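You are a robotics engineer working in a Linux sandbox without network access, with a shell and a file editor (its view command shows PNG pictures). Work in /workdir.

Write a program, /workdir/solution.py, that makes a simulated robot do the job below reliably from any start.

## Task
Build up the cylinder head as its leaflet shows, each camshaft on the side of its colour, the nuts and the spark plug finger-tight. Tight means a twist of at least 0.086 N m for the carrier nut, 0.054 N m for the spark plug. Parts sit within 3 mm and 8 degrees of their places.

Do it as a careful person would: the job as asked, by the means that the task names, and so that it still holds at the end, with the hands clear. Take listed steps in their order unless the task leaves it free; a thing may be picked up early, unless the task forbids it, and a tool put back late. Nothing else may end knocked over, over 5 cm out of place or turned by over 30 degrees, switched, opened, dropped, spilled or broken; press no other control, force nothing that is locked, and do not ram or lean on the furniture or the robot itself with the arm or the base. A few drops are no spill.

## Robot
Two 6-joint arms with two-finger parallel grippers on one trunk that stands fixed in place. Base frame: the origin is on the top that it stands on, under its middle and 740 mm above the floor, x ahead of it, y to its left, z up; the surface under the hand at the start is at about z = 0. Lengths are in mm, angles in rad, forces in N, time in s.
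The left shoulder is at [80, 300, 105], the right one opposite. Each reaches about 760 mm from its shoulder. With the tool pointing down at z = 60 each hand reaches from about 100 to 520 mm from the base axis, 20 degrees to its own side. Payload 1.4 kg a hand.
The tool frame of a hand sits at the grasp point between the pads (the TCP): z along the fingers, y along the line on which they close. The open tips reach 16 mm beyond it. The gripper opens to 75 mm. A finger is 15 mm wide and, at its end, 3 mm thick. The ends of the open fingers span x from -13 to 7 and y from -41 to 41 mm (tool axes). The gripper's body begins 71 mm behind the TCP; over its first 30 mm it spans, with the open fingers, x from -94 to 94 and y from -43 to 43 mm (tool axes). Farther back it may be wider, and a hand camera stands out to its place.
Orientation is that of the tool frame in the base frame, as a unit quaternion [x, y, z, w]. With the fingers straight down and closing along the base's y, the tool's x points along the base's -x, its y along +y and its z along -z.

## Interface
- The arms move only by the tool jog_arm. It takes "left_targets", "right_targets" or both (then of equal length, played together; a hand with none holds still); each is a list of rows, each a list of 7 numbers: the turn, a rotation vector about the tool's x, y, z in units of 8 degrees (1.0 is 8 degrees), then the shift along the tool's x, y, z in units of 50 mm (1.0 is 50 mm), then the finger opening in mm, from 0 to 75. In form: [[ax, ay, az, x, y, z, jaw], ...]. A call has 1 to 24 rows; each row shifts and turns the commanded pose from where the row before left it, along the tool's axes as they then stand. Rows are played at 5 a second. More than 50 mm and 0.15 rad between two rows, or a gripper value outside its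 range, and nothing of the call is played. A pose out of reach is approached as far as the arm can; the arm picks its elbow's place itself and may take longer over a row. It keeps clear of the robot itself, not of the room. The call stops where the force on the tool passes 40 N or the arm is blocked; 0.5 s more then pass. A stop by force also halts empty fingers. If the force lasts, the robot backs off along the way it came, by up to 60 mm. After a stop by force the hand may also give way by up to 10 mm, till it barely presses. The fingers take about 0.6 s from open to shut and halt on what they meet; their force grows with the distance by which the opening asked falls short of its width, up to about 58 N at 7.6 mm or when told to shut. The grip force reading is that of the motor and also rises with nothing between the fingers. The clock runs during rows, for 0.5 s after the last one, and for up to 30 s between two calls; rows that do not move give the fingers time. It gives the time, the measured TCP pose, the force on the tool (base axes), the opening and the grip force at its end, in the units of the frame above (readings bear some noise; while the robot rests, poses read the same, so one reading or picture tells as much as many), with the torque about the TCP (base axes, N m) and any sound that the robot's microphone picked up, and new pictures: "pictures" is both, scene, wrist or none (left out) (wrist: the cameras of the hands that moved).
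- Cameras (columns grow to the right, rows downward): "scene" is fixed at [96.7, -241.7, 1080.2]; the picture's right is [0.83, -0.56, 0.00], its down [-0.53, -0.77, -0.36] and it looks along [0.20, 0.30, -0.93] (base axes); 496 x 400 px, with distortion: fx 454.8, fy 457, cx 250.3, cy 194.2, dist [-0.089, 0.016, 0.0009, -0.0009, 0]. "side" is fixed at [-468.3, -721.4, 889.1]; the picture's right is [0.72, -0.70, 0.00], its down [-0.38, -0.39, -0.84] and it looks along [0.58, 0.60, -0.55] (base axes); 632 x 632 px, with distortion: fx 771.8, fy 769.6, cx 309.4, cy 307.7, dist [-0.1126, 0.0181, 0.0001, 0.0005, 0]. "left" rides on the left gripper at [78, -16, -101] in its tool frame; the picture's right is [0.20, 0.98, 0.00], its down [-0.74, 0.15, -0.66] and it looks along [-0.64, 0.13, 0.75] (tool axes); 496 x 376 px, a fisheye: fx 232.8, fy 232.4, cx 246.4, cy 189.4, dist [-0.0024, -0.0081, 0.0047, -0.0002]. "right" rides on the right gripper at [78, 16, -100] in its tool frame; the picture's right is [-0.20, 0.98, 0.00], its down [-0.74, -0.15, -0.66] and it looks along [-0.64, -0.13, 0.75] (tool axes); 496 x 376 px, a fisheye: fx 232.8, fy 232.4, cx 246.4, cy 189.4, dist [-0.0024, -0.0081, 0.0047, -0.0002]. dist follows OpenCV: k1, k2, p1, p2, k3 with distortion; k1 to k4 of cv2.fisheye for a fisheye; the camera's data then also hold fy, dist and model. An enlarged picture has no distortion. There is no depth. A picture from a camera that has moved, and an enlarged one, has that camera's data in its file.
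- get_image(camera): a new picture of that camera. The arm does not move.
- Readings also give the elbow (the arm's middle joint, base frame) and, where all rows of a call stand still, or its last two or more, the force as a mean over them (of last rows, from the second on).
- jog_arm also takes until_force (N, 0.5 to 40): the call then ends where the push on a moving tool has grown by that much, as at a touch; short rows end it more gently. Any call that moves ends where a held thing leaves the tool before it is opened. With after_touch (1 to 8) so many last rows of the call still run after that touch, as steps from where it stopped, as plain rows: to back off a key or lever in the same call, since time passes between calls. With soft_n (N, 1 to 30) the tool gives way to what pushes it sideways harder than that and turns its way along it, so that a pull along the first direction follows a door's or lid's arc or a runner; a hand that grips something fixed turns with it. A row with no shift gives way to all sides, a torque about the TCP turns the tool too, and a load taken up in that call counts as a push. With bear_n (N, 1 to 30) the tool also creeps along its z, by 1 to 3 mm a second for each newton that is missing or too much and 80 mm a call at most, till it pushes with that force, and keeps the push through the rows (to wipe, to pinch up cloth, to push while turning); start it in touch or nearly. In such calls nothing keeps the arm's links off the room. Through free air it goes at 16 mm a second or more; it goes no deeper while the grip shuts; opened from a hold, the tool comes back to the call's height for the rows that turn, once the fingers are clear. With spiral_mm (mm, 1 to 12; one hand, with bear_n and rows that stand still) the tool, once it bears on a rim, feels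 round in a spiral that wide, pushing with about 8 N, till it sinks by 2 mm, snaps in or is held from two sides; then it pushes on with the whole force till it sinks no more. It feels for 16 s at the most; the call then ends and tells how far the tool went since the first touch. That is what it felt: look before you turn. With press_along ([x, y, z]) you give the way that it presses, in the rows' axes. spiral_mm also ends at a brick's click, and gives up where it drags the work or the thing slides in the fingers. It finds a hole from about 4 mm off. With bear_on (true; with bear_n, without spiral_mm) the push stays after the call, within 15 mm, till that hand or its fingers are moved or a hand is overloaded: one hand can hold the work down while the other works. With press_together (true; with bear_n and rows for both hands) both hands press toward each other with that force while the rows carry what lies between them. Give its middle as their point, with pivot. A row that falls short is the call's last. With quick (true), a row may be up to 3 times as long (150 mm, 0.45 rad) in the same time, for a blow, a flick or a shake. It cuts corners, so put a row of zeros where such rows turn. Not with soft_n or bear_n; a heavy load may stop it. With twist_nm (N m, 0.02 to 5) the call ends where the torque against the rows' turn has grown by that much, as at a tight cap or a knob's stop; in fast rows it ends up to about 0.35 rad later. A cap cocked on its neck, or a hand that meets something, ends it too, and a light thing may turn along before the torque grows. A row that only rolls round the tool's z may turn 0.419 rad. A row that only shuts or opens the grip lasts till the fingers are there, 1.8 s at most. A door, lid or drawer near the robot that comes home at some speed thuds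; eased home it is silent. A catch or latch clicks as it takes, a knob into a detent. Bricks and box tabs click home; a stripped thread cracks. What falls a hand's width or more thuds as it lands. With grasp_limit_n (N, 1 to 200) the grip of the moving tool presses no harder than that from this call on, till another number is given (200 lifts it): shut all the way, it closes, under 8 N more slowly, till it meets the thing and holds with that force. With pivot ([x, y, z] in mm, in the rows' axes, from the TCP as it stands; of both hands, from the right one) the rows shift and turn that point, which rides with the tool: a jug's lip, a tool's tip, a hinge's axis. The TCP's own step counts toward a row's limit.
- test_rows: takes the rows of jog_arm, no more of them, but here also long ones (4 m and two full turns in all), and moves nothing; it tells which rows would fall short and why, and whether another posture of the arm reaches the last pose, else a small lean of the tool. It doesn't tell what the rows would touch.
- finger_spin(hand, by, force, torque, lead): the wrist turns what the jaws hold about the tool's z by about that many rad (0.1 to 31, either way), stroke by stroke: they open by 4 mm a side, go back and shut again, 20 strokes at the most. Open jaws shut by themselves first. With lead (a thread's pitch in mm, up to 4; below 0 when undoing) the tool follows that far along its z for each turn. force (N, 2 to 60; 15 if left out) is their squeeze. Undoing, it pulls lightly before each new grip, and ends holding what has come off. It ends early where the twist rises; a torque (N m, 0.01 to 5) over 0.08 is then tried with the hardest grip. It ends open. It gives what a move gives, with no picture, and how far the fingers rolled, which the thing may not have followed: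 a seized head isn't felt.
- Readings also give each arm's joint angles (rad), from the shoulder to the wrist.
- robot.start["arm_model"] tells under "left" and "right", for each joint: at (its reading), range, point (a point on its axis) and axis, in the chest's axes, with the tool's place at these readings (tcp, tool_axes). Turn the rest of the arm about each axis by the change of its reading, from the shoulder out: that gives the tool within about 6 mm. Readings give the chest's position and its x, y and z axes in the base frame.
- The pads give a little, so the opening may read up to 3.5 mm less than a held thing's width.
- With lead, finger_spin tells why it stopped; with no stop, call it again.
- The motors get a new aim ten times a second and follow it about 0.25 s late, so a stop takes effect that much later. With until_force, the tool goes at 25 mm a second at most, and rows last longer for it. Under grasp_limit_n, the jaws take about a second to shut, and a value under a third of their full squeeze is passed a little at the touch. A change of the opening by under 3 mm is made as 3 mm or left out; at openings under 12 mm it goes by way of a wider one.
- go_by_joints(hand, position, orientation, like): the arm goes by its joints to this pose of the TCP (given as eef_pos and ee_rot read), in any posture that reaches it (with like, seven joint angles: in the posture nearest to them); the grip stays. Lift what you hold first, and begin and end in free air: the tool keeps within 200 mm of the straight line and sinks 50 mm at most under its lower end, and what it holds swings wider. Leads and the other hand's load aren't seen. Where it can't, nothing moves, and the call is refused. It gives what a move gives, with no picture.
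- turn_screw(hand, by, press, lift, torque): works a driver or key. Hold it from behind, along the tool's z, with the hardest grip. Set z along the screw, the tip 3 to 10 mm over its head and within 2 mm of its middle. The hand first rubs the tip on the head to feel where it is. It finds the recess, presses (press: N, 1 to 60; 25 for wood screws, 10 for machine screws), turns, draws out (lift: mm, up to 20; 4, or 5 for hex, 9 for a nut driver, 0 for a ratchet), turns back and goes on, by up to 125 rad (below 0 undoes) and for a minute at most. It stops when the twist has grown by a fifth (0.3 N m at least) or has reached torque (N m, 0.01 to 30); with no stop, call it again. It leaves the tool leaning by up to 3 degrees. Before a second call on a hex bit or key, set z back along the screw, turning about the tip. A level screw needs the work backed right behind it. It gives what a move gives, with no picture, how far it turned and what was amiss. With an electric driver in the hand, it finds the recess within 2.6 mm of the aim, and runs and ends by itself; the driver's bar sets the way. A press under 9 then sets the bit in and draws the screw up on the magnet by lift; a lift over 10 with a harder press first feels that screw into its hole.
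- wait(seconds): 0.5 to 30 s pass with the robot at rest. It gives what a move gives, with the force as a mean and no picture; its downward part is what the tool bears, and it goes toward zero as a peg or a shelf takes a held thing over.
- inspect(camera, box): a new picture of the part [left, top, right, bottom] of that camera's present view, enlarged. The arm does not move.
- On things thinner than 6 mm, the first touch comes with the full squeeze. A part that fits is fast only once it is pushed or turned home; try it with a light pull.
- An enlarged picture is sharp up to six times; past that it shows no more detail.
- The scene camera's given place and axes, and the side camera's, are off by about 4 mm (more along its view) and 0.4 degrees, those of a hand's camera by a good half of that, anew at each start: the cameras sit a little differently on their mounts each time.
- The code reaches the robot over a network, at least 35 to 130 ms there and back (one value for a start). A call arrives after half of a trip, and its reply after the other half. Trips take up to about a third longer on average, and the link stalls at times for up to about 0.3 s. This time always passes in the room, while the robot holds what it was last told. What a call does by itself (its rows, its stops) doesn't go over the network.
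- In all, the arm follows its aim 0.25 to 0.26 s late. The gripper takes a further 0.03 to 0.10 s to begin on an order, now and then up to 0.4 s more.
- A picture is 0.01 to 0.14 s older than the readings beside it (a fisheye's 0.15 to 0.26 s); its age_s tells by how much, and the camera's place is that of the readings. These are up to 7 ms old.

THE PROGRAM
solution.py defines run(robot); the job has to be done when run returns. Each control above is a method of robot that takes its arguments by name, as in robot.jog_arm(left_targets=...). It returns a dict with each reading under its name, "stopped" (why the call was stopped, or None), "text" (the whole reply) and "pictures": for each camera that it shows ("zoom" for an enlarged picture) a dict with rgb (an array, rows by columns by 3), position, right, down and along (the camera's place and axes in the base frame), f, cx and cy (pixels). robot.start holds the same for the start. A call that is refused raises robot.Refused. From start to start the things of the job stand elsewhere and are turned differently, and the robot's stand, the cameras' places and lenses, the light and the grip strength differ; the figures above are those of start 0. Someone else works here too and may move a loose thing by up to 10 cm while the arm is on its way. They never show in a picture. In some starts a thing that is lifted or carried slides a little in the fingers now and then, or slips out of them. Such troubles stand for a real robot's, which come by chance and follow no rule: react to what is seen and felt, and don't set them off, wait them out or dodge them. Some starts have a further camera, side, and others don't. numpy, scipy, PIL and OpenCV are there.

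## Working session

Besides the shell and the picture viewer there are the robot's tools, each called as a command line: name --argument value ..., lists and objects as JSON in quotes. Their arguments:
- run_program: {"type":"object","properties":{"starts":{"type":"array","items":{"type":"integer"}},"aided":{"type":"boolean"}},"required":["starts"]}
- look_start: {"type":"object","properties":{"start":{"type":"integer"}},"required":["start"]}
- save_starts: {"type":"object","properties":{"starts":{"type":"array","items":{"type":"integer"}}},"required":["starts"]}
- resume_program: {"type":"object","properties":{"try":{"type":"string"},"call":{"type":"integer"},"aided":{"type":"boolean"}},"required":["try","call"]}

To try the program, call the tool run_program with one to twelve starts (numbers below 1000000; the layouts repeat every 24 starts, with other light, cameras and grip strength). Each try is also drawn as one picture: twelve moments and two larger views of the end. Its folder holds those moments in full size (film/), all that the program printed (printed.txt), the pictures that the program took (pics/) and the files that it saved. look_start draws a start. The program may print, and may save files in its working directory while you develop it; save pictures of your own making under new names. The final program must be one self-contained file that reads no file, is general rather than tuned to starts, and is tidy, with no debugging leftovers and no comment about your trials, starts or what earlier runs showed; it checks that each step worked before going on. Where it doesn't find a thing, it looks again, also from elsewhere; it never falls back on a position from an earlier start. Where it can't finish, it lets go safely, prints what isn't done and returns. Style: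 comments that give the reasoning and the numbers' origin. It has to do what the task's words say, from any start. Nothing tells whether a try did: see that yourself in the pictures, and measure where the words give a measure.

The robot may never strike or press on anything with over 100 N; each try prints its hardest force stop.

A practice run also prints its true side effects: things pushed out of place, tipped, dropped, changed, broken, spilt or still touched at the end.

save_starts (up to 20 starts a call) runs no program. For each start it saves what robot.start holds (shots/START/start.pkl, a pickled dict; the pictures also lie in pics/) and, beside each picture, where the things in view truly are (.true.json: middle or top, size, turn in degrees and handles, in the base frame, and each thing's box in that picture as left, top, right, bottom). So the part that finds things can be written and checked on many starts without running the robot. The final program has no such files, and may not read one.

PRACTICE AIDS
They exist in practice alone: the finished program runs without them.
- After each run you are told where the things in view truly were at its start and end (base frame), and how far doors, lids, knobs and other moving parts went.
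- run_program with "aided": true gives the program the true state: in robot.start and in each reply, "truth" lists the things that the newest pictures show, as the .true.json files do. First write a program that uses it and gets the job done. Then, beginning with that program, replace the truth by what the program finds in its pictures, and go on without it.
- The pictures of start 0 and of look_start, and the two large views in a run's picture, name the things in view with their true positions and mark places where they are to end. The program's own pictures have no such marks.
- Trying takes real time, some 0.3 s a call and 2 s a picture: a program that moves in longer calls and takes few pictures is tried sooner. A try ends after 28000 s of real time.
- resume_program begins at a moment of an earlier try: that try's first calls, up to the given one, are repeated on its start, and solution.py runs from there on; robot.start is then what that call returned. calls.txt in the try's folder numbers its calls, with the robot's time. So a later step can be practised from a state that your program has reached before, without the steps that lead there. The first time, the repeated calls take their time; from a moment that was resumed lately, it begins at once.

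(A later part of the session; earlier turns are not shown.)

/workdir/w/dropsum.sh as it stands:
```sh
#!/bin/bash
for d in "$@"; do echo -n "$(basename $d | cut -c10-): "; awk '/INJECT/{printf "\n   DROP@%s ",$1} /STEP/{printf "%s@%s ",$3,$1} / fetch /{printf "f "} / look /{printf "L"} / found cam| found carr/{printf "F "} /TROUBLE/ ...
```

run_program --starts '[63,64,65,66,67,68,69,70,71,72,73,74]' --aided true

```text
start 63: the program ran to its end; ended at 452 s after 281 calls; force stops 0; side effects: none; picture: runs/048_start63/film.png
truly, at the start (base frame, mm): blue inlet camshaft middle [447.0, 353.0, 34.0], turned -87.0 degrees; red exhaust camshaft middle [131.0, 102.0, 18.0], turned 2.0 degrees; bucket tappet middle [524.0, 374.0, 11.0], turned -137.0 degrees; bucket tappet middle [235.0, 109.0, 11.0], turned 104.0 degrees; bucket tappet middle [248.0, 253.0, 11.0], turned -3.0 degrees; bucket tappet middle [518.0, 131.0, 11.0], turned 63.0 degrees; dowel pin middle [313.0, -96.0, 12.0], turned -133.0 degrees; cam carrier middle [440.0, -22.0, 9.0], turned 88.0 degrees; dowel pin middle [498.0, 91.0, 12.0], turned -116.0 degrees; cam carrier middle [138.0, -101.0, 9.0], turned -140.0 degrees; carrier nut middle [260.0, -71.0, 6.0], turned -55.0 degrees; carrier nut middle [232.0, 171.0, 6.0], turned 69.0 degrees; carrier nut middle [301.0, -37.0, 6.0], turned 106.0 degrees; carrier nut middle [330.0, -145.0, 6.0], turned 50.0 degrees; spark plug middle [469.0, -147.0, 48.0], turned -92.0 degrees; double sliding gear middle [370.0, -330.0, 29.0], turned -90.0 degrees
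truly, at the end (base frame, mm): blue inlet camshaft middle [447.0, 353.0, 34.0], turned -87.0 degrees; red exhaust camshaft middle [131.0, 102.0, 18.0], turned 2.0 degrees; bucket tappet middle [524.0, 374.0, 11.0], turned -137.0 degrees; bucket tappet middle [235.0, 109.0, 11.0], turned 104.0 degrees; bucket tappet middle [248.0, 253.0, 11.0], turned -3.0 degrees; bucket tappet middle [518.0, 131.0, 11.0], turned 63.0 degrees; dowel pin middle [313.0, -96.0, 12.0], turned -133.0 degrees; cam carrier middle [366.0, 182.0, 107.0], turned 90.0 degrees; dowel pin middle [498.0, 91.0, 12.0], turned -116.0 degrees; cam carrier middle [365.0, 79.0, 107.0], turned -90.0 degrees; carrier nut middle [260.0, -71.0, 6.0], turned -55.0 degrees; carrier nut middle [232.0, 171.0, 6.0], turned 69.0 degrees; carrier nut middle [301.0, -37.0, 6.0], turned 106.0 degrees; carrier nut middle [330.0, -145.0, 6.0], turned 50.0 degrees; spark plug middle [469.0, -147.0, 48.0], turned -92.0 degrees
END ok 2 calls 281 real 657 cpu 91

start 64: the program ran to its end; ended at 633 s after 285 calls; force stops 0; side effects: none; picture: runs/048_start64/film.png
truly, at the start (base frame, mm): blue inlet camshaft middle [470.0, 258.0, 34.0], turned -118.0 degrees; red exhaust camshaft middle [192.0, 76.0, 18.0], turned -56.0 degrees; bucket tappet middle [516.0, 12.0, 11.0], turned 135.0 degrees; bucket tappet middle [227.0, 288.0, 11.0], turned 89.0 degrees; bucket tappet middle [202.0, 349.0, 11.0], turned 27.0 degrees; bucket tappet middle [195.0, 198.0, 11.0], turned 121.0 degrees; dowel pin middle [369.0, -201.0, 12.0], turned -114.0 degrees; cam carrier middle [328.0, -65.0, 9.0], turned 95.0 degrees; dowel pin middle [206.0, -30.0, 12.0], turned 170.0 degrees; cam carrier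 middle [299.0, -147.0, 9.0], turned -75.0 degrees; carrier nut middle [87.0, -31.0, 6.0], turned -72.0 degrees; carrier nut middle [217.0, -82.0, 6.0], turned -160.0 degrees; carrier nut middle [124.0, -80.0, 6.0], turned -115.0 degrees; carrier nut middle [174.0, -162.0, 6.0], turned -79.0 degrees; spark plug middle [462.0, -149.0, 48.0], turned -89.0 degrees; large golden gear middle [377.0, -285.0, 19.0], turned -90.0 degrees
truly, at the end (base frame, mm): blue inlet camshaft middle [470.0, 258.0, 34.0], turned -118.0 degrees; red exhaust camshaft middle [192.0, 76.0, 18.0], turned -56.0 degrees; bucket tappet middle [516.0, 12.0, 11.0], turned 135.0 degrees; bucket tappet middle [227.0, 288.0, 11.0], turned 89.0 degrees; bucket tappet middle [202.0, 349.0, 11.0], turned 27.0 degrees; bucket tappet middle [195.0, 198.0, 11.0], turned 121.0 degrees; dowel pin middle [369.0, -201.0, 12.0], turned -114.0 degrees; cam carrier middle [365.0, 27.0, 107.0], turned 90.0 degrees; dowel pin middle [206.0, -30.0, 12.0], turned 170.0 degrees; cam carrier middle [365.0, 133.0, 107.0], turned -90.0 degrees; carrier nut middle [87.0, -31.0, 6.0], turned -72.0 degrees; carrier nut middle [217.0, -82.0, 6.0], turned -160.0 degrees; carrier nut middle [124.0, -80.0, 6.0], turned -115.0 degrees; carrier nut middle [174.0, -162.0, 6.0], turned -79.0 degrees; spark plug middle [462.0, -149.0, 48.0], turned -89.0 degrees
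END ok 2 calls 285 real 884 cpu 206

start 65: the program ran to its end; ended at 391 s after 229 calls; force stops 0; side effects: none; picture: runs/048_start65/film.png
truly, at the start (base frame, mm): blue inlet camshaft middle [424.0, 604.0, 34.0], turned -93.0 degrees; red exhaust camshaft middle [340.0, 609.0, 34.0], turned -93.0 degrees; bucket tappet middle [493.0, 499.0, 11.0], turned -158.0 degrees; bucket tappet middle [292.0, 208.0, 11.0], turned 75.0 degrees; bucket tappet middle [123.0, 559.0, 11.0], turned -126.0 degrees; bucket tappet middle [327.0, 483.0, 11.0], turned 76.0 degrees; dowel pin middle [201.0, 347.0, 12.0], turned 29.0 degrees; cam carrier middle [188.0, 432.0, 9.0], turned 95.0 degrees; dowel pin middle [515.0, 437.0, 12.0], turned 22.0 degrees; cam carrier middle [399.0, 218.0, 9.0], turned -38.0 degrees; carrier nut middle [191.0, 127.0, 6.0], turned -124.0 degrees; carrier nut middle [280.0, 253.0, 6.0], turned 82.0 degrees; carrier nut middle [503.0, 340.0, 6.0], turned 0.0 degrees; carrier nut middle [257.0, 368.0, 6.0], turned 50.0 degrees; spark plug middle [499.0, 208.0, 48.0], turned -88.0 degrees; gearbox mainshaft middle [365.0, -200.0, 104.0], turned -90.0 degrees
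truly, at the end (base frame, mm): blue inlet camshaft middle [424.0, 604.0, 34.0], turned -93.0 degrees; red exhaust camshaft middle [340.0, 609.0, 34.0], turned -93.0 degrees; bucket tappet middle [493.0, 499.0, 11.0], turned -158.0 degrees; bucket tappet middle [292.0, 208.0, 11.0], turned 75.0 degrees; bucket tappet middle [123.0, 559.0, 11.0], turned -126.0 degrees; bucket tappet middle [327.0, 483.0, 11.0], turned 76.0 degrees; dowel pin middle [201.0, 347.0, 12.0], turned 29.0 degrees; cam carrier middle [364.0, 328.0, 107.0], turned 90.0 degrees; dowel pin middle [515.0, 437.0, 12.0], turned 22.0 degrees; cam carrier middle [365.0, 432.0, 107.0], turned -90.0 degrees; carrier nut middle [191.0, 127.0, 6.0], turned -124.0 degrees; carrier nut middle [280.0, 253.0, 6.0], turned 82.0 degrees; carrier nut middle [503.0, 340.0, 6.0], turned 0.0 degrees; carrier nut middle [257.0, 368.0, 6.0], turned 50.0 degrees; spark plug middle [499.0, 208.0, 48.0], turned -88.0 degrees; end cover middle [295.0, -560.0, 14.0], turned -90.0 degrees
END ok 2 calls 229 real 639 cpu 95

start 66: the program ran to its end; ended at 1839 s after 582 calls; force stops 0; side effects: none; picture: runs/048_start66/film.png
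truly, at the start (base frame, mm): blue inlet camshaft middle [482.0, 602.0, 34.0], turned -102.0 degrees; red exhaust camshaft middle [163.0, 531.0, 18.0], turned 144.0 degrees; bucket tappet middle [502.0, 453.0, 11.0], turned -160.0 degrees; bucket tappet middle [228.0, 287.0, 11.0], turned 170.0 degrees; bucket tappet middle [95.0, 626.0, 11.0], turned 138.0 degrees; bucket tappet middle [261.0, 576.0, 11.0], turned 112.0 degrees; dowel pin middle [476.0, 335.0, 12.0], turned 96.0 degrees; cam carrier middle [150.0, 291.0, 9.0], turned -169.0 degrees; dowel pin middle [235.0, 358.0, 12.0], turned -42.0 degrees; cam carrier middle [361.0, 169.0, 9.0], turned 75.0 degrees; carrier nut middle [339.0, 225.0, 6.0], turned -27.0 degrees; carrier nut middle [543.0, 86.0, 6.0], turned 119.0 degrees; carrier nut middle [275.0, 238.0, 6.0], turned -129.0 degrees; carrier nut middle [196.0, 130.0, 6.0], turned -102.0 degrees; spark plug middle [487.0, 206.0, 48.0], turned -103.0 degrees; pin stand middle [496.0, 243.0, 12.0], turned -103.0 degrees
truly, at the end (base frame, mm): blue inlet camshaft middle [482.0, 602.0, 34.0], turned -102.0 degrees; red exhaust camshaft middle [163.0, 531.0, 18.0], turned 144.0 degrees; bucket tappet middle [502.0, 453.0, 11.0], turned -160.0 degrees; bucket tappet middle [245.0, 303.0, 11.0], turned -180.0 degrees; bucket tappet middle [95.0, 626.0, 11.0], turned 138.0 degrees; bucket tappet middle [261.0, 576.0, 11.0], turned 112.0 degrees; dowel pin middle [476.0, 335.0, 12.0], turned 96.0 degrees; cam carrier middle [210.0, 285.0, 9.0], turned -126.0 degrees; dowel pin middle [235.0, 358.0, 12.0], turned -42.0 degrees; cam carrier middle [365.0, 328.0, 107.0], turned 89.0 degrees; carrier nut middle [339.0, 225.0, 6.0], turned -27.0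 degrees; carrier nut middle [543.0, 86.0, 6.0], turned 119.0 degrees; carrier nut middle [275.0, 238.0, 6.0], turned -129.0 degrees; carrier nut middle [196.0, 130.0, 6.0], turned -102.0 degrees; spark plug middle [487.0, 206.0, 48.0], turned -103.0 degrees
IMPASSE 10 limit
END ok 1 calls 582 real 2159 cpu 1183

start 67: the program ran to its end; ended at 469 s after 286 calls; force stops 0; side effects: none; picture: runs/048_start67/film.png
truly, at the start (base frame, mm): blue inlet camshaft middle [501.0, 315.0, 34.0], turned -100.0 degrees; red exhaust camshaft middle [418.0, 329.0, 34.0], turned -100.0 degrees; bucket tappet middle [296.0, 349.0, 11.0], turned 22.0 degrees; bucket tappet middle [297.0, 277.0, 11.0], turned -111.0 degrees; bucket tappet middle [143.0, 234.0, 11.0], turned 122.0 degrees; bucket tappet middle [514.0, 155.0, 11.0], turned 176.0 degrees; dowel pin middle [226.0, 218.0, 12.0], turned 6.0 degrees; cam carrier middle [241.0, 23.0, 9.0], turned 61.0 degrees; dowel pin middle [596.0, -104.0, 12.0], turned -17.0 degrees; cam carrier middle [316.0, -72.0, 9.0], turned -115.0 degrees; carrier nut middle [410.0, -26.0, 6.0], turned 134.0 degrees; carrier nut middle [202.0, 182.0, 6.0], turned 24.0 degrees; carrier nut middle [438.0, -122.0, 6.0], turned -73.0 degrees; carrier nut middle [485.0, 80.0, 6.0], turned 117.0 degrees; spark plug middle [511.0, -59.0, 48.0], turned -90.0 degrees; double sliding gear middle [370.0, -330.0, 29.0], turned -90.0 degrees
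truly, at the end (base frame, mm): blue inlet camshaft middle [501.0, 315.0, 34.0], turned -100.0 degrees; red exhaust camshaft middle [418.0, 329.0, 34.0], turned -100.0 degrees; bucket tappet middle [296.0, 349.0, 11.0], turned 22.0 degrees; bucket tappet middle [297.0, 277.0, 11.0], turned -111.0 degrees; bucket tappet middle [143.0, 234.0, 11.0], turned 122.0 degrees; bucket tappet middle [514.0, 155.0, 11.0], turned 176.0 degrees; dowel pin middle [226.0, 218.0, 12.0], turned 6.0 degrees; cam carrier middle [366.0, 182.0, 107.0], turned 90.0 degrees; dowel pin middle [596.0, -104.0, 12.0], turned -17.0 degrees; cam carrier middle [365.0, 79.0, 107.0], turned -90.0 degrees; carrier nut middle [410.0, -26.0, 6.0], turned 134.0 degrees; carrier nut middle [202.0, 182.0, 6.0], turned 24.0 degrees; carrier nut middle [438.0, -122.0, 6.0], turned -73.0 degrees; carrier nut middle [485.0, 80.0, 6.0], turned 117.0 degrees; spark plug middle [511.0, -59.0, 48.0], turned -90.0 degrees
END ok 2 calls 286 real 720 cpu 114

start 68: the program ran to its end; ended at 280 s after 147 calls; force stops 0; side effects: none; picture: runs/048_start68/film.png
truly, at the start (base frame, mm): blue inlet camshaft middle [408.0, 588.0, 34.0], turned -93.0 degrees; red exhaust camshaft middle [324.0, 591.0, 34.0], turned -93.0 degrees; bucket tappet middle [149.0, 650.0, 11.0], turned -118.0 degrees; bucket tappet middle [166.0, 573.0, 11.0], turned 164.0 degrees; bucket tappet middle [262.0, 511.0, 11.0], turned 74.0 degrees; bucket tappet middle [231.0, 404.0, 11.0], turned 39.0 degrees; dowel pin middle [474.0, 118.0, 12.0], turned -26.0 degrees; cam carrier middle [524.0, 415.0, 9.0], turned -10.0 degrees; dowel pin middle [435.0, 166.0, 12.0], turned 126.0 degrees; cam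 carrier middle [204.0, 222.0, 9.0], turned 37.0 degrees; carrier nut middle [326.0, 86.0, 6.0], turned 93.0 degrees; carrier nut middle [327.0, 203.0, 6.0], turned 101.0 degrees; carrier nut middle [438.0, 222.0, 6.0], turned -146.0 degrees; carrier nut middle [296.0, 131.0, 6.0], turned -21.0 degrees; spark plug middle [498.0, 178.0, 48.0], turned -90.0 degrees; gearbox mainshaft middle [365.0, -200.0, 104.0], turned -90.0 degrees
truly, at the end (base frame, mm): blue inlet camshaft middle [408.0, 588.0, 34.0], turned -93.0 degrees; red exhaust camshaft middle [324.0, 591.0, 34.0], turned -93.0 degrees; bucket tappet middle [149.0, 650.0, 11.0], turned -118.0 degrees; bucket tappet middle [166.0, 573.0, 11.0], turned 164.0 degrees; bucket tappet middle [262.0, 511.0, 11.0], turned 74.0 degrees; bucket tappet middle [231.0, 404.0, 11.0], turned 39.0 degrees; dowel pin middle [474.0, 118.0, 12.0], turned -26.0 degrees; cam carrier middle [365.0, 329.0, 107.0], turned -90.0 degrees; dowel pin middle [435.0, 166.0, 12.0], turned 126.0 degrees; cam carrier middle [366.0, 432.0, 107.0], turned 90.0 degrees; carrier nut middle [326.0, 86.0, 6.0], turned 93.0 degrees; carrier nut middle [327.0, 203.0, 6.0], turned 101.0 degrees; carrier nut middle [438.0, 222.0, 6.0], turned -146.0 degrees; carrier nut middle [295.0, 130.0, 6.0], turned -22.0 degrees; spark plug middle [498.0, 178.0, 48.0], turned -90.0 degrees
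END ok 2 calls 147 real 613 cpu 100

start 69: the program ran to its end; ended at 577 s after 319 calls; force stops 0; side effects: none; picture: runs/048_start69/film.png
truly, at the start (base frame, mm): blue inlet camshaft middle [442.0, 257.0, 34.0], turned -91.0 degrees; red exhaust camshaft middle [358.0, 259.0, 34.0], turned -91.0 degrees; bucket tappet middle [275.0, 210.0, 11.0], turned -5.0 degrees; bucket tappet middle [298.0, 269.0, 11.0], turned -54.0 degrees; bucket tappet middle [193.0, 77.0, 11.0], turned -95.0 degrees; bucket tappet middle [528.0, 92.0, 11.0], turned 93.0 degrees; dowel pin middle [602.0, -164.0, 12.0], turned 31.0 degrees; cam carrier middle [473.0, -8.0, 9.0], turned -25.0 degrees; dowel pin middle [130.0, -20.0, 12.0], turned -30.0 degrees; cam carrier middle [335.0, -112.0, 9.0], turned 60.0 degrees; carrier nut middle [536.0, -243.0, 6.0], turned -76.0 degrees; carrier nut middle [538.0, 36.0, 6.0], turned -79.0 degrees; carrier nut middle [79.0, -99.0, 6.0], turned 159.0 degrees; carrier nut middle [299.0, -181.0, 6.0], turned 15.0 degrees; spark plug middle [502.0, -192.0, 48.0], turned -93.0 degrees; large golden gear middle [377.0, -285.0, 19.0], turned -90.0 degrees
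truly, at the end (base frame, mm): blue inlet camshaft middle [442.0, 257.0, 34.0], turned -91.0 degrees; red exhaust camshaft middle [358.0, 259.0, 34.0], turned -91.0 degrees; bucket tappet middle [275.0, 210.0, 11.0], turned -5.0 degrees; bucket tappet middle [298.0, 269.0, 11.0], turned -54.0 degrees; bucket tappet middle [193.0, 77.0, 11.0], turned -95.0 degrees; bucket tappet middle [528.0, 92.0, 11.0], turned 93.0 degrees; dowel pin middle [602.0, -164.0, 12.0], turned 31.0 degrees; cam carrier middle [365.0, 29.0, 107.0], turned 90.0 degrees; dowel pin middle [130.0, -20.0, 12.0], turned -30.0 degrees; cam carrier middle [366.0, 132.0, 107.0], turned 90.0 degrees; carrier nut middle [536.0, -243.0, 6.0], turned -76.0 degrees; carrier nut middle [538.0, 36.0, 6.0], turned -79.0 degrees; carrier nut middle [79.0, -99.0, 6.0], turned 159.0 degrees; carrier nut middle [299.0, -181.0, 6.0], turned 15.0 degrees; spark plug middle [502.0, -192.0, 48.0], turned -93.0 degrees
END ok 2 calls 319 real 813 cpu 132

start 70: the program ran to its end; ended at 342 s after 180 calls; force stops 0; side effects: none; picture: runs/048_start70/film.png
truly, at the start (base frame, mm): blue inlet camshaft middle [222.0, 107.0, 23.0], turned 2.0 degrees; red exhaust camshaft middle [428.0, 309.0, 34.0], turned -86.0 degrees; bucket tappet middle [503.0, 94.0, 11.0], turned 148.0 degrees; bucket tappet middle [246.0, 201.0, 11.0], turned 28.0 degrees; bucket tappet middle [197.0, 317.0, 11.0], turned -35.0 degrees; bucket tappet middle [139.0, 7.0, 11.0], turned 49.0 degrees; dowel pin middle [417.0, -140.0, 12.0], turned -156.0 degrees; cam carrier middle [354.0, -56.0, 9.0], turned -99.0 degrees; dowel pin middle [515.0, 15.0, 12.0], turned -34.0 degrees; cam carrier middle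 [279.0, -129.0, 9.0], turned 75.0 degrees; carrier nut middle [243.0, -25.0, 6.0], turned -154.0 degrees; carrier nut middle [168.0, -99.0, 6.0], turned 97.0 degrees; carrier nut middle [256.0, -187.0, 6.0], turned -99.0 degrees; carrier nut middle [130.0, 194.0, 6.0], turned 24.0 degrees; spark plug middle [483.0, -118.0, 48.0], turned -107.0 degrees; large golden gear middle [377.0, -285.0, 19.0], turned -90.0 degrees
truly, at the end (base frame, mm): blue inlet camshaft middle [222.0, 107.0, 23.0], turned 2.0 degrees; red exhaust camshaft middle [428.0, 309.0, 34.0], turned -86.0 degrees; bucket tappet middle [503.0, 94.0, 11.0], turned 148.0 degrees; bucket tappet middle [246.0, 201.0, 11.0], turned 28.0 degrees; bucket tappet middle [197.0, 317.0, 11.0], turned -35.0 degrees; bucket tappet middle [139.0, 7.0, 11.0], turned 49.0 degrees; dowel pin middle [417.0, -140.0, 12.0], turned -156.0 degrees; cam carrier middle [365.0, 28.0, 107.0], turned -90.0 degrees; dowel pin middle [515.0, 15.0, 12.0], turned -34.0 degrees; cam carrier middle [365.0, 133.0, 107.0], turned 90.0 degrees; carrier nut middle [243.0, -25.0, 6.0], turned -154.0 degrees; carrier nut middle [168.0, -99.0, 6.0], turned 97.0 degrees; carrier nut middle [256.0, -187.0, 6.0], turned -99.0 degrees; carrier nut middle [130.0, 194.0, 6.0], turned 24.0 degrees; spark plug middle [483.0, -118.0, 48.0], turned -107.0 degrees
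END ok 2 calls 180 real 682 cpu 115

start 71: the program ran to its end; ended at 325 s after 175 calls; force stops 0; side effects: none; picture: runs/048_start71/film.png
truly, at the start (base frame, mm): blue inlet camshaft middle [462.0, 292.0, 34.0], turned -92.0 degrees; red exhaust camshaft middle [221.0, 126.0, 23.0], turned 10.0 degrees; bucket tappet middle [178.0, 46.0, 11.0], turned 0.0 degrees; bucket tappet middle [394.0, -32.0, 11.0], turned 103.0 degrees; bucket tappet middle [289.0, 192.0, 11.0], turned 3.0 degrees; bucket tappet middle [201.0, 237.0, 11.0], turned -75.0 degrees; dowel pin middle [402.0, -189.0, 12.0], turned 160.0 degrees; cam carrier middle [140.0, -29.0, 9.0], turned 112.0 degrees; dowel pin middle [210.0, -133.0, 12.0], turned -146.0 degrees; cam carrier middle [381.0, -103.0, 9.0], turned 63.0 degrees; carrier nut middle [219.0, 34.0, 6.0], turned 45.0 degrees; carrier nut middle [274.0, -136.0, 6.0], turned 2.0 degrees; carrier nut middle [102.0, -105.0, 6.0], turned -45.0 degrees; carrier nut middle [203.0, 191.0, 6.0], turned 85.0 degrees; spark plug middle [490.0, -161.0, 48.0], turned -94.0 degrees; large golden gear middle [377.0, -285.0, 19.0], turned -90.0 degrees
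truly, at the end (base frame, mm): blue inlet camshaft middle [462.0, 292.0, 34.0], turned -92.0 degrees; red exhaust camshaft middle [221.0, 126.0, 23.0], turned 10.0 degrees; bucket tappet middle [178.0, 46.0, 11.0], turned 0.0 degrees; bucket tappet middle [394.0, -32.0, 11.0], turned 103.0 degrees; bucket tappet middle [289.0, 192.0, 11.0], turned 3.0 degrees; bucket tappet middle [201.0, 237.0, 11.0], turned -75.0 degrees; dowel pin middle [402.0, -189.0, 12.0], turned 160.0 degrees; cam carrier middle [140.0, -29.0, 9.0], turned 112.0 degrees; dowel pin middle [210.0, -133.0, 12.0], turned -146.0 degrees; cam carrier middle [350.0, -104.0, 9.0], turned -180.0 degrees; carrier nut middle [219.0, 34.0, 6.0], turned 45.0 degrees; carrier nut middle [274.0, -136.0, 6.0], turned 2.0 degrees; carrier nut middle [102.0, -105.0, 6.0], turned -45.0 degrees; carrier nut middle [203.0, 191.0, 6.0], turned 85.0 degrees; spark plug middle [490.0, -161.0, 48.0], turned -94.0 degrees
IMPASSE 9 a carrier could not be fitted (the left arm has no clear way)
END ok 0 calls 175 real 633 cpu 103

start 72: the program ran to its end; ended at 520 s after 295 calls; force stops 0; side effects: none; picture: runs/048_start72/film.png
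truly, at the start (base frame, mm): blue inlet camshaft middle [490.0, 107.0, 18.0], turned -109.0 degrees; red exhaust camshaft middle [371.0, 313.0, 34.0], turned -95.0 degrees; bucket tappet middle [577.0, 384.0, 11.0], turned 123.0 degrees; bucket tappet middle [173.0, 110.0, 11.0], turned 6.0 degrees; bucket tappet middle [214.0, 401.0, 11.0], turned 178.0 degrees; bucket tappet middle [278.0, 384.0, 11.0], turned -106.0 degrees; dowel pin middle [321.0, -3.0, 12.0], turned -107.0 degrees; cam carrier middle [637.0, -156.0, 9.0], turned -88.0 degrees; dowel pin middle [255.0, -98.0, 12.0], turned -17.0 degrees; cam carrier middle [162.0, -38.0, 9.0], turned -27.0 degrees; carrier nut middle [162.0, -196.0, 6.0], turned -83.0 degrees; carrier nut middle [248.0, 128.0, 6.0], turned -142.0 degrees; carrier nut middle [407.0, -32.0, 6.0], turned -116.0 degrees; carrier nut middle [202.0, 233.0, 6.0], turned 136.0 degrees; spark plug middle [498.0, -82.0, 48.0], turned -101.0 degrees; double sliding gear middle [370.0, -330.0, 29.0], turned -90.0 degrees
truly, at the end (base frame, mm): blue inlet camshaft middle [490.0, 107.0, 18.0], turned -109.0 degrees; red exhaust camshaft middle [371.0, 313.0, 34.0], turned -95.0 degrees; bucket tappet middle [577.0, 384.0, 11.0], turned 123.0 degrees; bucket tappet middle [173.0, 110.0, 11.0], turned 6.0 degrees; bucket tappet middle [214.0, 401.0, 11.0], turned 178.0 degrees; bucket tappet middle [278.0, 384.0, 11.0], turned -106.0 degrees; dowel pin middle [321.0, -3.0, 12.0], turned -107.0 degrees; cam carrier middle [365.0, 182.0, 107.0], turned 90.0 degrees; dowel pin middle [255.0, -98.0, 12.0], turned -17.0 degrees; cam carrier middle [365.0, 78.0, 107.0], turned 90.0 degrees; carrier nut middle [162.0, -196.0, 6.0], turned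 -83.0 degrees; carrier nut middle [248.0, 128.0, 6.0], turned -142.0 degrees; carrier nut middle [407.0, -32.0, 6.0], turned -116.0 degrees; carrier nut middle [202.0, 233.0, 6.0], turned 136.0 degrees; spark plug middle [498.0, -82.0, 48.0], turned -101.0 degrees
END ok 2 calls 295 real 694 cpu 95

start 73: the program ran to its end; ended at 545 s after 317 calls; force stops 0; side effects: none; picture: runs/048_start73/film.png
truly, at the start (base frame, mm): blue inlet camshaft middle [439.0, 273.0, 34.0], turned -92.0 degrees; red exhaust camshaft middle [355.0, 276.0, 34.0], turned -92.0 degrees; bucket tappet middle [511.0, 327.0, 11.0], turned 85.0 degrees; bucket tappet middle [388.0, 384.0, 11.0], turned -6.0 degrees; bucket tappet middle [158.0, 44.0, 11.0], turned -123.0 degrees; bucket tappet middle [232.0, 30.0, 11.0], turned 144.0 degrees; dowel pin middle [503.0, -171.0, 12.0], turned -22.0 degrees; cam carrier middle [352.0, -60.0, 9.0], turned -104.0 degrees; dowel pin middle [209.0, 75.0, 12.0], turned -25.0 degrees; cam carrier middle [578.0, -214.0, 9.0], turned -100.0 degrees; carrier nut middle [120.0, -155.0, 6.0], turned -93.0 degrees; carrier nut middle [321.0, -202.0, 6.0], turned 37.0 degrees; carrier nut middle [494.0, 11.0, 6.0], turned 157.0 degrees; carrier nut middle [175.0, 250.0, 6.0], turned -19.0 degrees; spark plug middle [484.0, -130.0, 48.0], turned -91.0 degrees; large golden gear middle [377.0, -285.0, 19.0], turned -90.0 degrees
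truly, at the end (base frame, mm): blue inlet camshaft middle [439.0, 273.0, 34.0], turned -92.0 degrees; red exhaust camshaft middle [355.0, 276.0, 34.0], turned -92.0 degrees; bucket tappet middle [511.0, 327.0, 11.0], turned 85.0 degrees; bucket tappet middle [388.0, 384.0, 11.0], turned -6.0 degrees; bucket tappet middle [130.0, 34.0, 11.0], turned -126.0 degrees; bucket tappet middle [232.0, 30.0, 11.0], turned 144.0 degrees; cam carrier middle [364.0, 132.0, 107.0], turned 90.0 degrees; dowel pin middle [237.0, 295.0, 5.0], turned -102.0 degrees; cam carrier middle [365.0, 27.0, 107.0], turned -90.0 degrees; carrier nut middle [120.0, -155.0, 6.0], turned -93.0 degrees; carrier nut middle [321.0, -202.0, 6.0], turned 37.0 degrees; carrier nut middle [494.0, 11.0, 6.0], turned 157.0 degrees; carrier nut middle [175.0, 250.0, 6.0], turned -19.0 degrees; spark plug middle [484.0, -130.0, 48.0], turned -91.0 degrees
END ok 2 calls 317 real 779 cpu 127

start 74: the program ran to its end; ended at 480 s after 251 calls; force stops 0; side effects: none; picture: runs/048_start74/film.png
truly, at the start (base frame, mm): blue inlet camshaft middle [353.0, 529.0, 34.0], turned -92.0 degrees; red exhaust camshaft middle [269.0, 532.0, 34.0], turned -92.0 degrees; bucket tappet middle [446.0, 319.0, 11.0], turned 4.0 degrees; bucket tappet middle [199.0, 478.0, 11.0], turned -165.0 degrees; bucket tappet middle [158.0, 535.0, 11.0], turned -59.0 degrees; bucket tappet middle [435.0, 543.0, 11.0], turned -24.0 degrees; dowel pin middle [333.0, 407.0, 22.0], turned -141.0 degrees; cam carrier middle [161.0, 372.0, 9.0], turned 173.0 degrees; dowel pin middle [442.0, 205.0, 12.0], turned -92.0 degrees; cam carrier middle [328.0, 233.0, 9.0], turned -90.0 degrees; carrier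 nut middle [189.0, 236.0, 6.0], turned -136.0 degrees; carrier nut middle [311.0, 95.0, 6.0], turned 51.0 degrees; carrier nut middle [269.0, 156.0, 6.0], turned -64.0 degrees; carrier nut middle [184.0, 95.0, 6.0], turned -34.0 degrees; spark plug middle [402.0, 88.0, 48.0], turned -111.0 degrees; gearbox mainshaft middle [315.0, -250.0, 104.0], turned -90.0 degrees
truly, at the end (base frame, mm): blue inlet camshaft middle [353.0, 529.0, 34.0], turned -92.0 degrees; red exhaust camshaft middle [269.0, 532.0, 34.0], turned -92.0 degrees; bucket tappet middle [446.0, 319.0, 11.0], turned 4.0 degrees; bucket tappet middle [199.0, 480.0, 11.0], turned -166.0 degrees; bucket tappet middle [158.0, 535.0, 11.0], turned -59.0 degrees; bucket tappet middle [435.0, 543.0, 11.0], turned -24.0 degrees; dowel pin middle [333.0, 407.0, 22.0], turned -141.0 degrees; cam carrier middle [315.0, 382.0, 107.0], turned 90.0 degrees; dowel pin middle [442.0, 205.0, 12.0], turned -92.0 degrees; cam carrier middle [316.0, 278.0, 107.0], turned -90.0 degrees; carrier nut middle [189.0, 236.0, 6.0], turned -136.0 degrees; carrier nut middle [311.0, 95.0, 6.0], turned 51.0 degrees; carrier nut middle [269.0, 156.0, 6.0], turned -64.0 degrees; carrier nut middle [184.0, 95.0, 6.0], turned -34.0 degrees; spark plug middle [402.0, 88.0, 48.0], turned -111.0 degrees; end cover middle [245.0, -610.0, 14.0], turned -90.0 degrees
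END ok 2 calls 251 real 790 cpu 149
```

```bash
cd /workdir; w/dropsum.sh runs/048*
```

```text
63: F F F F F 0@58 f seat 
   DROP@75 LF f (relay -0.00) f f (relay -0.00) f seat 1@197 f f seat 
   DROP@214 LF f seat 
64: F F F F F LLLLLLLL0@97 f seat 
   DROP@132 LF LF LF LF LF LF LF LF f [186  the carrier is not where it was] LF F 1@203 f seat 
   DROP@215 LF LF f f seat 
65: F F F F F 0@39 f seat 
   DROP@52 LF f (relay -180.00) [72  the left arm has no clear way] (relay -180.00) f seat 1@131 f f (relay -0.00) f [160  the carrier is not where it was] LF f seat 
   DROP@177 LF f f seat 
66: F F F F F LL0@44 f seat 
   DROP@60 LF 1@74 f [98  the fingers landed on something by] f seat 
   DROP@120 LF f [155  the right hand's camera does not m] f +f +f +f +f +f +f +f +f +f +f +f +f +f +f +f +f +f f [577  the fingers did not close on the c] f IMPASSE
67: F F F F F 0@61 f seat REAL-STOP@75 LF f REAL-STOP@97 
   DROP@98 (relay -0.00) [101  the carrier has slipped out] LF f (relay -0.00) f f (relay -0.00) f seat 1@212 f f seat 
   DROP@231 LF f seat 
68: F F F F LF 0@40 f seat 
   DROP@57 LF 1@71 f seat 
   DROP@85 LF f seat 
69: F F F F F 0@60 f seat 
   DROP@83 LLF f (relay -180.00) f [132  the left arm has no clear way] f +f +f f (relay -0.00) f +f +f +f f seat 1@240 f seat 
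   DROP@261 LF f seat 
70: F F F F F 0@61 f seat 
   DROP@91 LLF 1@109 f seat 
   DROP@129 LF f seat 
71: F F F F F LLLLLLLL0@96 f seat 
   DROP@108 LF f (relay -0.00) [135  the left arm has no clear way] (relay -0.00) +(relay -0.00) +(relay -0.00) +(relay -0.00) +(relay -0.00) +(relay -0.00) +(relay -0.00) +(relay -0.00) +(relay -0.00) +(relay -0.00) +(relay -0.00) +(relay -0.00) +(relay -0.00) +(relay -0.00) +(relay -0.00) +(relay -0.00) +(relay -0.00) +(relay -0.00) +(relay -0.00) +(relay -0.00) +(relay -0.00) +(relay -0.00) +(relay -0.00) +(relay -0.00) +(relay -0.00) +(relay -0.00) +IMPASSE
72: F F F F F LLLLL0@77 f seat 
   DROP@91 LF f seat 1@145 f (relay -0.00) 
   DROP@171 LF f (relay -0.00) f seat 
73: F F F F F L0@63 f seat 
   DROP@80 LLF f (relay -180.00) f f (relay -0.00) f seat 1@211 f f f seat 
   DROP@261 LF f seat 
74: F F F F F LLLLLLLLLLLL0@76 f seat 
   DROP@98 LF f [112  the carrier is not where it was] LLF 1@127 f seat 
   DROP@144 LF f (relay -180.00) f f (relay -0.00) f f seat 
```

```bash
cd /workdir; cat src/70_plan.py src/45_space.py
```

```text
# ---------------------------------------------------------------------------
# Planning: which hand takes a part, how, and where it puts it. A part that no
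# one grasp brings to its seat is set down on the way and taken afresh.
# ---------------------------------------------------------------------------
HOVER = 25.0                                      # how far the hand stays back for its first look
RELAY_COST = 7.0                                  # a plain move from table to seat costs about 4
# Strokes of the wrist on a thread, in steps of SPINS, and what each costs. A nut's flats come
# round every 60 degrees; for the first stroke alone, less will do.
STROKES = {8: 0.0, 4: 3.0}
FIRST_STROKES = {8: 0.0, 4: 1.5, 2: 4.0, 0: 8.0}
TOPPLE = 30.0                                     # a square bar let go so many degrees off a face falls onto it


def overhead(kind, place, T):
    """How far the tool has to rise from a grasp for its tips to be well over the part."""
    return min(apply(place, kind.shape.corners)[:, 2].max() - apply(T, TIPS)[2] + 7, 34.0)


def over(arm, kind, place, T, back=0.0, spare=0.0):
    """The tool's pose just over a part that it is to take at T; drawn back, that for the first look."""
    return raised(arm, T, overhead(kind, place, T), back, spare)


class Station:
    """One way for a hand to be at a site: its grasp, the part's pose, and the jaws' opening."""

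    def __init__(self, cost, site, arm, grasp, place, opening, stroke=0.0):
        self.cost, self.site, self.arm, self.grasp = cost, site, arm, grasp
        self.place, self.opening, self.stroke = place, opening, stroke
        self.vetted = False

    def allowed(self):
        """Whether the robot lets the hand be here, and 5 mm nearer to itself; asked only close to it."""
        arm, T = self.arm, self.place @ self.grasp.pose
        away = min(T[:2, 3], T[:2, 3] - arm.base[:2], key=norm)
        if norm(away) > 260:
            return True
        gate = leant(arm, tool_down(arm.around(arm.azimuth(T[:3, 3]), 260, 120), arm.azimuth(T[:3, 3])))
        high = leant(arm, shift(z=overhead(self.site.kind, self.place, T)) @ T @ shift(z=-HOVER))
        low, nearer = (arm.joints_for(P, 0.02) for P in (T, shift(*(-5 * unit(away))) @ T))
        if any(q is None for q in (gate, high, low, nearer)):
            return False
        return arm.allowed([*np.linspace(arm.q, gate, 9)[1:], *np.linspace(gate, high, 7)[1:], low, nearer])


class Site:
    """Where a part is taken or put, as the (cost, pose) pairs that it may have there."""

    def __init__(self, world, part, places, taking, rise=20.0, strokes=None):
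        self.kind, self.places, self.taking, self.rise, self.strokes = part.kind, places, taking, rise, strokes
        self.space = world.space(part).near(places[0][1][:3, 3])
        self.screens = world.screens(part)
        self.head = apply(world.head, HEAD_MIDDLE) if world.on_head(places[0][1][:3, 3]) else None
        self.failures = [F for F in world.failures if norm((F - places[0][1])[:3, 3]) < 90]
        self.rack = None                          # what the part is laid in, if not the head
        # Reaching down over a part, the fingers want 6 mm a side; at a pinch, or to let go, 3.5 do.
        self.slacks = ((6.0, 0.0), (3.5, 2.0)) if taking and not strokes else ((3.5, 0.0),)       # and their costs
        self._stations = {}

    def rate(self, arm, grasp, place):
        """The cost and the jaws' opening for one pose of the part; the cost is infinite if it can't be."""
        T = place @ grasp.pose
        if T[2, 2] > -0.42:                       # past 65 degrees the hand's body would meet the table
            return np.inf, 0
        # The head guides a part for some way; elsewhere the hand may soon begin to lean.
        joints = [arm.joints_for(P) for P in (T, shift(z=self.rise if self.head is not None else 10) @ T)]
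        if any(q is None for q in joints):
            return np.inf, 0
        poses = [T] + [over(arm, self.kind, place, T, back) for back in (0, HOVER) * self.taking]
        if any(P is None for P in poses):
            return np.inf, 0
        # If a small part has slid up in the fingers, they meet the table first, and it drops the rest of the way.
        best, floor = (np.inf, 0), 1.5 if self.taking or self.kind.long else -3.0
        for slack, cost in self.slacks:
            solids = hand_solids(arm, grasp.width + 2 * slack)
            room = min(min(self.space.clearance(solids, P), lowest(solids[-3:], P) - 3) for P in poses[::2])
            if room > 0.8 and lowest(solids, T) > floor:
                best = min(best, (cost + 5 / room, grasp.width + 2 * slack))
            if best[0] < 2:
                break
        if best[0] == np.inf:
            return best
        spare = np.minimum(joints - JOINT_LOW, JOINT_HIGH - joints).min()
        # Far out, each joint's error counts for more.
        cost = best[0] + 0.12 / spare + 0.15 * abs(joints[0][5]) + 3 * (1 + T[2, 2]) + (arm.reach(T[:3, 3]) / 450) ** 4
        cost += 4 * angle_between(T[:3, 2], poses[-1][:3, 2])
        cost += 8 * max(0.95 - joints[0][2], 0)    # with the elbow nearly straight, the hand hunts up and down
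        # What has failed is not tried in just the same way again.
        cost += sum(1.5 * math.exp(-(norm(step[3:]) / (25 * DEG)) ** 2 - (norm(step[:3]) / 20) ** 2)
                    for step in (to_step(inv(F) @ T) for F in self.failures))
        if self.head is not None:                 # the camera sees little of what is behind it
            cost += max(apply(inv(T), self.head)[0], 0) / 25
        if self.taking:
            marks = apply(place, self.kind.shape.corners[::len(self.kind.shape.corners) // 11 + 1])
            cost += 5 * (1 - unhidden(self.screens, (poses[2] @ arm.mount)[:3, 3], marks, -1.0).mean())
        return cost, best[1]

    def stations(self, arm, grasp):
        """All ways to be here with a grasp, the best first."""
        if (arm, grasp) not in self._stations:
            rated = [self.rate(arm, grasp, place) for _, place in self.places]
            found = []
            for k, (extra, place) in enumerate(self.places):
                # On a thread the places are the SPINS, and a stroke runs clockwise through them.
                for steps, more in (self.strokes or {0: 0.0}).items():
                    cost = extra + more + np.mean([rated[k - n][0] for n in range(steps + 1)])
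                    if cost < np.inf:
                        found.append(Station(cost, self, arm, grasp, place, rated[k][1], steps * 15 * DEG))
            self._stations[arm, grasp] = sorted(found, key=lambda s: s.cost)
        return self._stations[arm, grasp]

    def cost(self, arm, grasp):
        stations = self.stations(arm, grasp)
        return stations[0].cost if stations else np.inf


def cheapest(choices):
    """The least total of some (other costs, site, arm, grasp), and that choice; rates no more than it must."""
    best = np.inf, None
    for choice in sorted(choices, key=lambda c: c[0]):
        other, site, arm, grasp = choice
        if other >= best[0]:
            break
        if other + site.cost(arm, grasp) < best[0]:
            best = other + site.cost(arm, grasp), choice
    return best


def best_station(choices):
    """The best station of some choices that the robot allows; None if there is none."""
    while (best := cheapest(choices))[1]:
        total, (_, site, arm, grasp) = best
        station = site.stations(arm, grasp)[0]
        if station.vetted or station.allowed():
            station.vetted, station.total = True, total
            return station
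        site.stations(arm, grasp).pop(0)
    return None


class Plan:
    """The ways to bring a part to a seat."""

    def __init__(self, world, arms, part, seat):
        self.world, self.arms, self.part, self.kind = world, arms, part, part.kind
        self.seat = seat
        # The hand's way ends where the thread begins; a plain part falls the last 1.5 mm by itself.
        self.end = self.kind.thread[0] if self.kind.thread else 1.5
        self.goal = Site(world, part, [(cost, seat @ shift(z=self.end) @ turn) for cost, turn in self.kind.seatings],
                         False, self.kind.entry + 6 - self.end, self.kind.thread and FIRST_STROKES)
        self._relays = {}

    @staticmethod
    def arm_cost(arm):
        """The left arm has the head before it; the right one has to be brought out, and calibrated once."""
        return 0.0 if arm.name == "left" else 1.5 if arm.calibrated else 3.0

    @cached_property
    def last_grasps(self):
        """The (cost, arm, grasp) with which the part can be put into its seat."""
        grasps = [(grasp.cost + self.arm_cost(arm) + self.goal.cost(arm, grasp.closed), arm, grasp)
                  for arm in self.arms for grasp in self.kind.grasps]
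        return [choice for choice in grasps if choice[0] < np.inf]

    def relay(self, places, extra=0.0, otherwise=np.inf, rack=None, put=None):
        """A site to set the part down at, and the cost from there on. put are its poses as it is let go, if others."""
        again = Site(self.world, self.part, [(0.0, T) for T in places], True)
        onward = cheapest([(cost, again, arm, grasp) for cost, arm, grasp in self.last_grasps])[0]
        site = Site(self.world, self.part, [(0.0, T) for T in put or places], False)
        site.rack = rack
        return RELAY_COST + extra + min(onward, otherwise), site

    @cached_property
    def rack_relays(self):
        """A camshaft does not roll away in its rest, and there the hand has room to tilt and turn it upright.

        One that is still rolled too far for the last grasp is set down there again.
        """
        space, relays = self.world.space(self.part), []
        for rack in self.world.loose(RACK) * (self.kind is CAMSHAFT):
            for slot in RACK_SLOTS:
                if space.clearance(self.kind.shape.solids, shift(z=8) @ rack.pose @ slot) > 2:
                    relays += [self.relay([rack.pose @ slot @ rot_y(k * 12 * DEG)], 0.0, 15 + 1.5 * abs(k), rack)
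                               for k in range(-14, 16)]
        return relays

    def table_relays(self, first, topples):
        """Free spots on the table that both the first arm and the left one reach well.

        A carrier that has fallen over is stood on one edge there, to topple a quarter turn nearer upright.
        """
        kind, world, left = self.kind, self.world, self.arms[0]
        rest = kind.rests[0][0]
        if kind is CAMSHAFT:                      # on the table it keeps the roll that it has, at best
            rest = rest @ rot_y(camshaft_roll(self.part.pose))
            rest = shift(z=-apply(rest, kind.shape.corners)[:, 2].min()) @ rest
        space, spots, relays = world.space(self.part), [], []
        for spot in sorted(world.places[world.bench.free(world.places, 45)] * (1, 1, 0),
                           key=lambda p: (first.reach(p) - 290) ** 2 + (left.reach(p) - 290) ** 2):
            if (len(spots) < 5 and all(norm(spot - other) > 55 for other in spots) and norm(spot) > 190
                    and min(arm.reach(spot) for arm in self.arms) > 190
                    and norm(space.cloud[:, :2] - spot[:2]).min() > 42):
                spots.append(spot)
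        for spot, spin in itertools.product(spots, SPINS[::2] if kind.long else SPINS[:1]):
            T = shift(*spot) @ spin @ rest
            if space.clearance(kind.shape.solids, T) > 14 and world.bench.free(apply(T, kind.shape.corners)).all():
                places = [T @ turn for turn in (kind.turns if kind.long else SPINS)]
                if kind is CAMSHAFT:
                    relays.append(self.relay(places, 25.0, 40.0 if first is not left else np.inf))
                else:
                    # On its edge its middle is 3 mm higher; the last of the way down is felt.
                    roll = 90 * (topples - 1) + TOPPLE
                    tipped = [shift(z=10) @ P @ rolled(side * roll) for P in places for side in SIGNS]
                    relays.append(self.relay(places, put=topples and tipped))
        return relays

    def onward(self, arm, grasp):
        """The choices of where to set the part down on the way."""
        toward = grasp.closed.pose[:3, 2]
        topples = round(abs(math.atan2(toward[1], -toward[2])) / (90 * DEG)) if self.kind is CARRIER else 0
        if (arm, topples) not in self._relays:    # the plug does not stand by itself
            self._relays[arm, topples] = [] if self.kind is PLUG else self.rack_relays + self.table_relays(arm, topples)
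        return [(cost, site, arm, grasp.closed) for cost, site in self._relays[arm, topples] if cost < np.inf]

    def delivery(self, arm, grasp, direct=True):
        """Where to put the part once it is held."""
        station = best_station([(0.0, self.goal, arm, grasp)]) if direct else None
        if station is None or station.cost > RELAY_COST + 5:
            station = best_station(self.onward(arm, grasp) + [(0.0 if direct else 100.0, self.goal, arm, grasp)])
        if station is None:
            raise Trouble(f"there is nowhere to put the {self.kind.name} as it is held")
        return station

    def taking(self):
        """How to take the part from where it lies; None if no hand can."""
        kind, part = self.kind, self.part
        rise = kind.entry + 5 if self.world.on_head(part.middle) else 20.0
        site = Site(self.world, part, [(0.0, part.pose @ turn) for turn in kind.turns], True, rise)
        for grasps in (kind.grasps, kind.last_resorts):
            takes = [(grasp.cost + self.arm_cost(arm), arm, grasp) for arm in self.arms for grasp in grasps
                     if site.stations(arm, grasp)]
            if grasps is kind.last_resorts:       # it is enough to get the part out; they are too many to follow up
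                takes = sorted(takes, key=lambda take: take[0] + site.cost(*take[1:]))[:20]
            choices = [(cost + self.goal.cost(arm, grasp.closed), site, arm, grasp) for cost, arm, grasp in takes]
            station = best_station(choices)
            if station is None or station.total > RELAY_COST + 8:
                choices += [(cost + cheapest(self.onward(arm, grasp))[0], site, arm, grasp)
                            for cost, arm, grasp in takes]
                station = best_station(choices)
            if station:
                return station
            site.slacks += ((2.2, 6.0),)
        return None

    def screwing(self):
        """How to hold the part, which is on its thread, to turn it home."""
        site = Site(self.world, self.part, [(0.0, self.seat @ spin) for spin in SPINS], True, 20.0, STROKES)
        station = best_station([(grasp.cost + self.arm_cost(arm), site, arm, grasp)
                                for arm in self.arms for grasp in self.kind.grasps])
        if station is None:
            raise Trouble(f"no hand can turn the {self.kind.name}")
        return station


# ---------------------------------------------------------------------------
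# Keeping clear of things, and ways through the free space.
# ---------------------------------------------------------------------------
class Thing:
    """A shape at a pose."""

    def __init__(self, shape, T):
        self.shape, self.pose = shape, T


class Space:
    """What a hand has to keep clear of: things as clouds of points, big plain ones as solids."""
    ENOUGH = 20.0                                 # clearances are not worked out beyond this

    def __init__(self, things, blocks):
        self.cloud = np.vstack([apply(t.pose, t.shape.skin) for t in things])
        self.blocks = blocks

    def near(self, point, radius=330.0):
        part = Space.__new__(Space)
        part.cloud, part.blocks = self.cloud[norm(self.cloud - point) < radius], self.blocks
        return part

    def clearance(self, solids, T):
        """The least distance from solids, given in the frame T, to anything but the table."""
        corners = np.vstack([solid.corners for solid in solids])
        world = apply(T, corners)
        least = min([self.ENOUGH] + [block.distance(world).min() for block in self.blocks])
        points = self.cloud[self.cloud[:, 2] > world[:, 2].min() - least]
        points = apply(inv(T), points)
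        points = points[((points > corners.min(axis=0) - least) & (points < corners.max(axis=0) + least)).all(axis=1)]
        for solid in solids:
            close = points[((points > solid.low - least) & (points < solid.high + least)).all(axis=1)]
            if len(close):
                least = min(least, solid.distance(close).min())
        return least


def hand_solids(arm, gap):
    return hand_shape(round(gap)).solids + [camera_solid(arm.name)]


def lowest(solids, T):
    return min(apply(T, solid.corners)[:, 2].min() for solid in solids)


def moving_solids(arm):
    """The hand and what it holds, in the tool frame."""
    solids = hand_solids(arm, max(arm.gap, arm.jaw))
    if arm.part:
        solids = solids + [Solid(apply(arm.hold, arm.part.shape.corners))]
    return solids


def leant(arm, T, most=70 * DEG, margin=JOINT_MARGIN):
    """Joints for a pose, the tool leaning outward about its tips as far as the reach demands; None past most."""
    tips = apply(T, TIPS)
    frame = shift(*tips) @ rot_z(arm.azimuth(tips))
    for lean in np.arange(0, most + 1e-6, 2.5 * DEG):
        q = arm.joints_for(frame @ rot_y(-lean) @ inv(frame) @ T, margin)
        if q is not None:
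            return q
    return None


def raised(arm, T, rise, back=0.0, spare=0.0, empty=True):
    """A pose raised and drawn back, or None. After the first 10 mm the tool may lean by 0.6 degrees a millimetre.

    Empty fingers rise in the plane of their pads, so as not to rub what lies between them.
    """
    up = unit(EZ - empty * T[2, 1] * T[:3, 1])
    q = leant(arm, shift(*up * rise) @ T @ shift(z=-back), 0.6 * DEG * max(rise + back - 10, 0) + spare,
              JOINT_MARGIN + 0.02 * (rise > 14))
    return None if q is None else arm.pose_at(q)


def lifted(arm, T, rise, reaches=(0, np.inf)):
    """Joints for a pose raised by so much, and on the way drawn in or out to between two reaches."""
    azimuth, reach = arm.azimuth(T[:3, 3]), arm.reach(T[:3, 3])
    reach += np.clip(np.clip(reach, *reaches) - reach, -1.5 * rise, 1.5 * rise)
    # Close to its foot the arm cannot fold up far enough, so the hand has to move out a little.
    for out in [reach, *np.arange(reach + 10, min(reach + rise, 230), 10)]:
        if (q := leant(arm, pose(T[:3, :3], arm.around(azimuth, out, T[2, 3] + rise)))) is not None:
            return q
    return None


def joint_lines(arm, marks, step):
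    """Rows through some sets of joints, the first left out, so that the tool goes at most step mm in each."""
    rows = []
    for a, b in zip(marks, marks[1:]):
        poses = [forward(q, arm.base) for q in np.linspace(a, b, 5)]
        steps = np.array([to_step(inv(A) @ B) for A, B in zip(poses, poses[1:])])
        n = np.ceil(4 * max(norm(steps[:, :3]).max() / step, norm(steps[:, 3:]).max() / (step / 280)) - 1e-3)
        rows += list(np.linspace(a, b, int(n) + 1)[1:])
    return rows


def route(arm, goal, space):
    """Rows of joints to goal: up, across and down, no higher than it takes to pass over everything."""
    solids = moving_solids(arm)

    def room(q):
        T = arm.pose_at(q)
        return min(space.clearance(solids, T), lowest(solids, T))

    def climb(q, height, reaches):
        T = arm.pose_at(q)
        rise = max(height - lowest(solids, T), 0)
        return [q] + [lifted(arm, T, z, reaches) for z in np.linspace(0, rise, math.ceil(rise / 45) + 1)[1:]]

    first, last = room(arm.q) - 1, room(goal) - 1
    # The arm trails a quick move by up to a centimetre; near its ends it goes slowly. Where
    # there is not that much room, it goes more slowly still. Close to the arm's foot the hand
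    # had best move out as it rises, or it may meet the shoulder; far out it cannot rise much.
    for pace, reaches, height in itertools.product((1, 0.5, 0.2), ((230, np.inf), (0, np.inf), (230, 380)),
                                                   (0, 45, 75, 110, 145, 170, 200, 230)):
        up, down = climb(arm.q, height, reaches), climb(goal, height, reaches)[::-1]
        if any(q is None for q in up + down):
            continue
        legs = ((up, min(8 * pace, first), 24), ([up[-1], down[0]], 14 * pace, 36), (down, min(8 * pace, last), 20))
        if all(room(q) >= need for marks, need, _ in legs for q in joint_lines(arm, marks, 16 * max(pace, 0.5))):
            rows = [arm.q]
            for marks, _, step in legs:
                rows += joint_lines(arm, marks, step * max(pace, 0.35))
                if len(rows) > 1 and len(marks) > 1:          # each leg eases out
                    rows.insert(-1, 0.3 * rows[-2] + 0.7 * rows[-1])
            if arm.allowed(rows[1:] or [goal]):
                return rows[1:] or [goal]
    stuck(arm, goal, space)  # DEV
    raise Trouble(f"the {arm.name} arm has no clear way")
```

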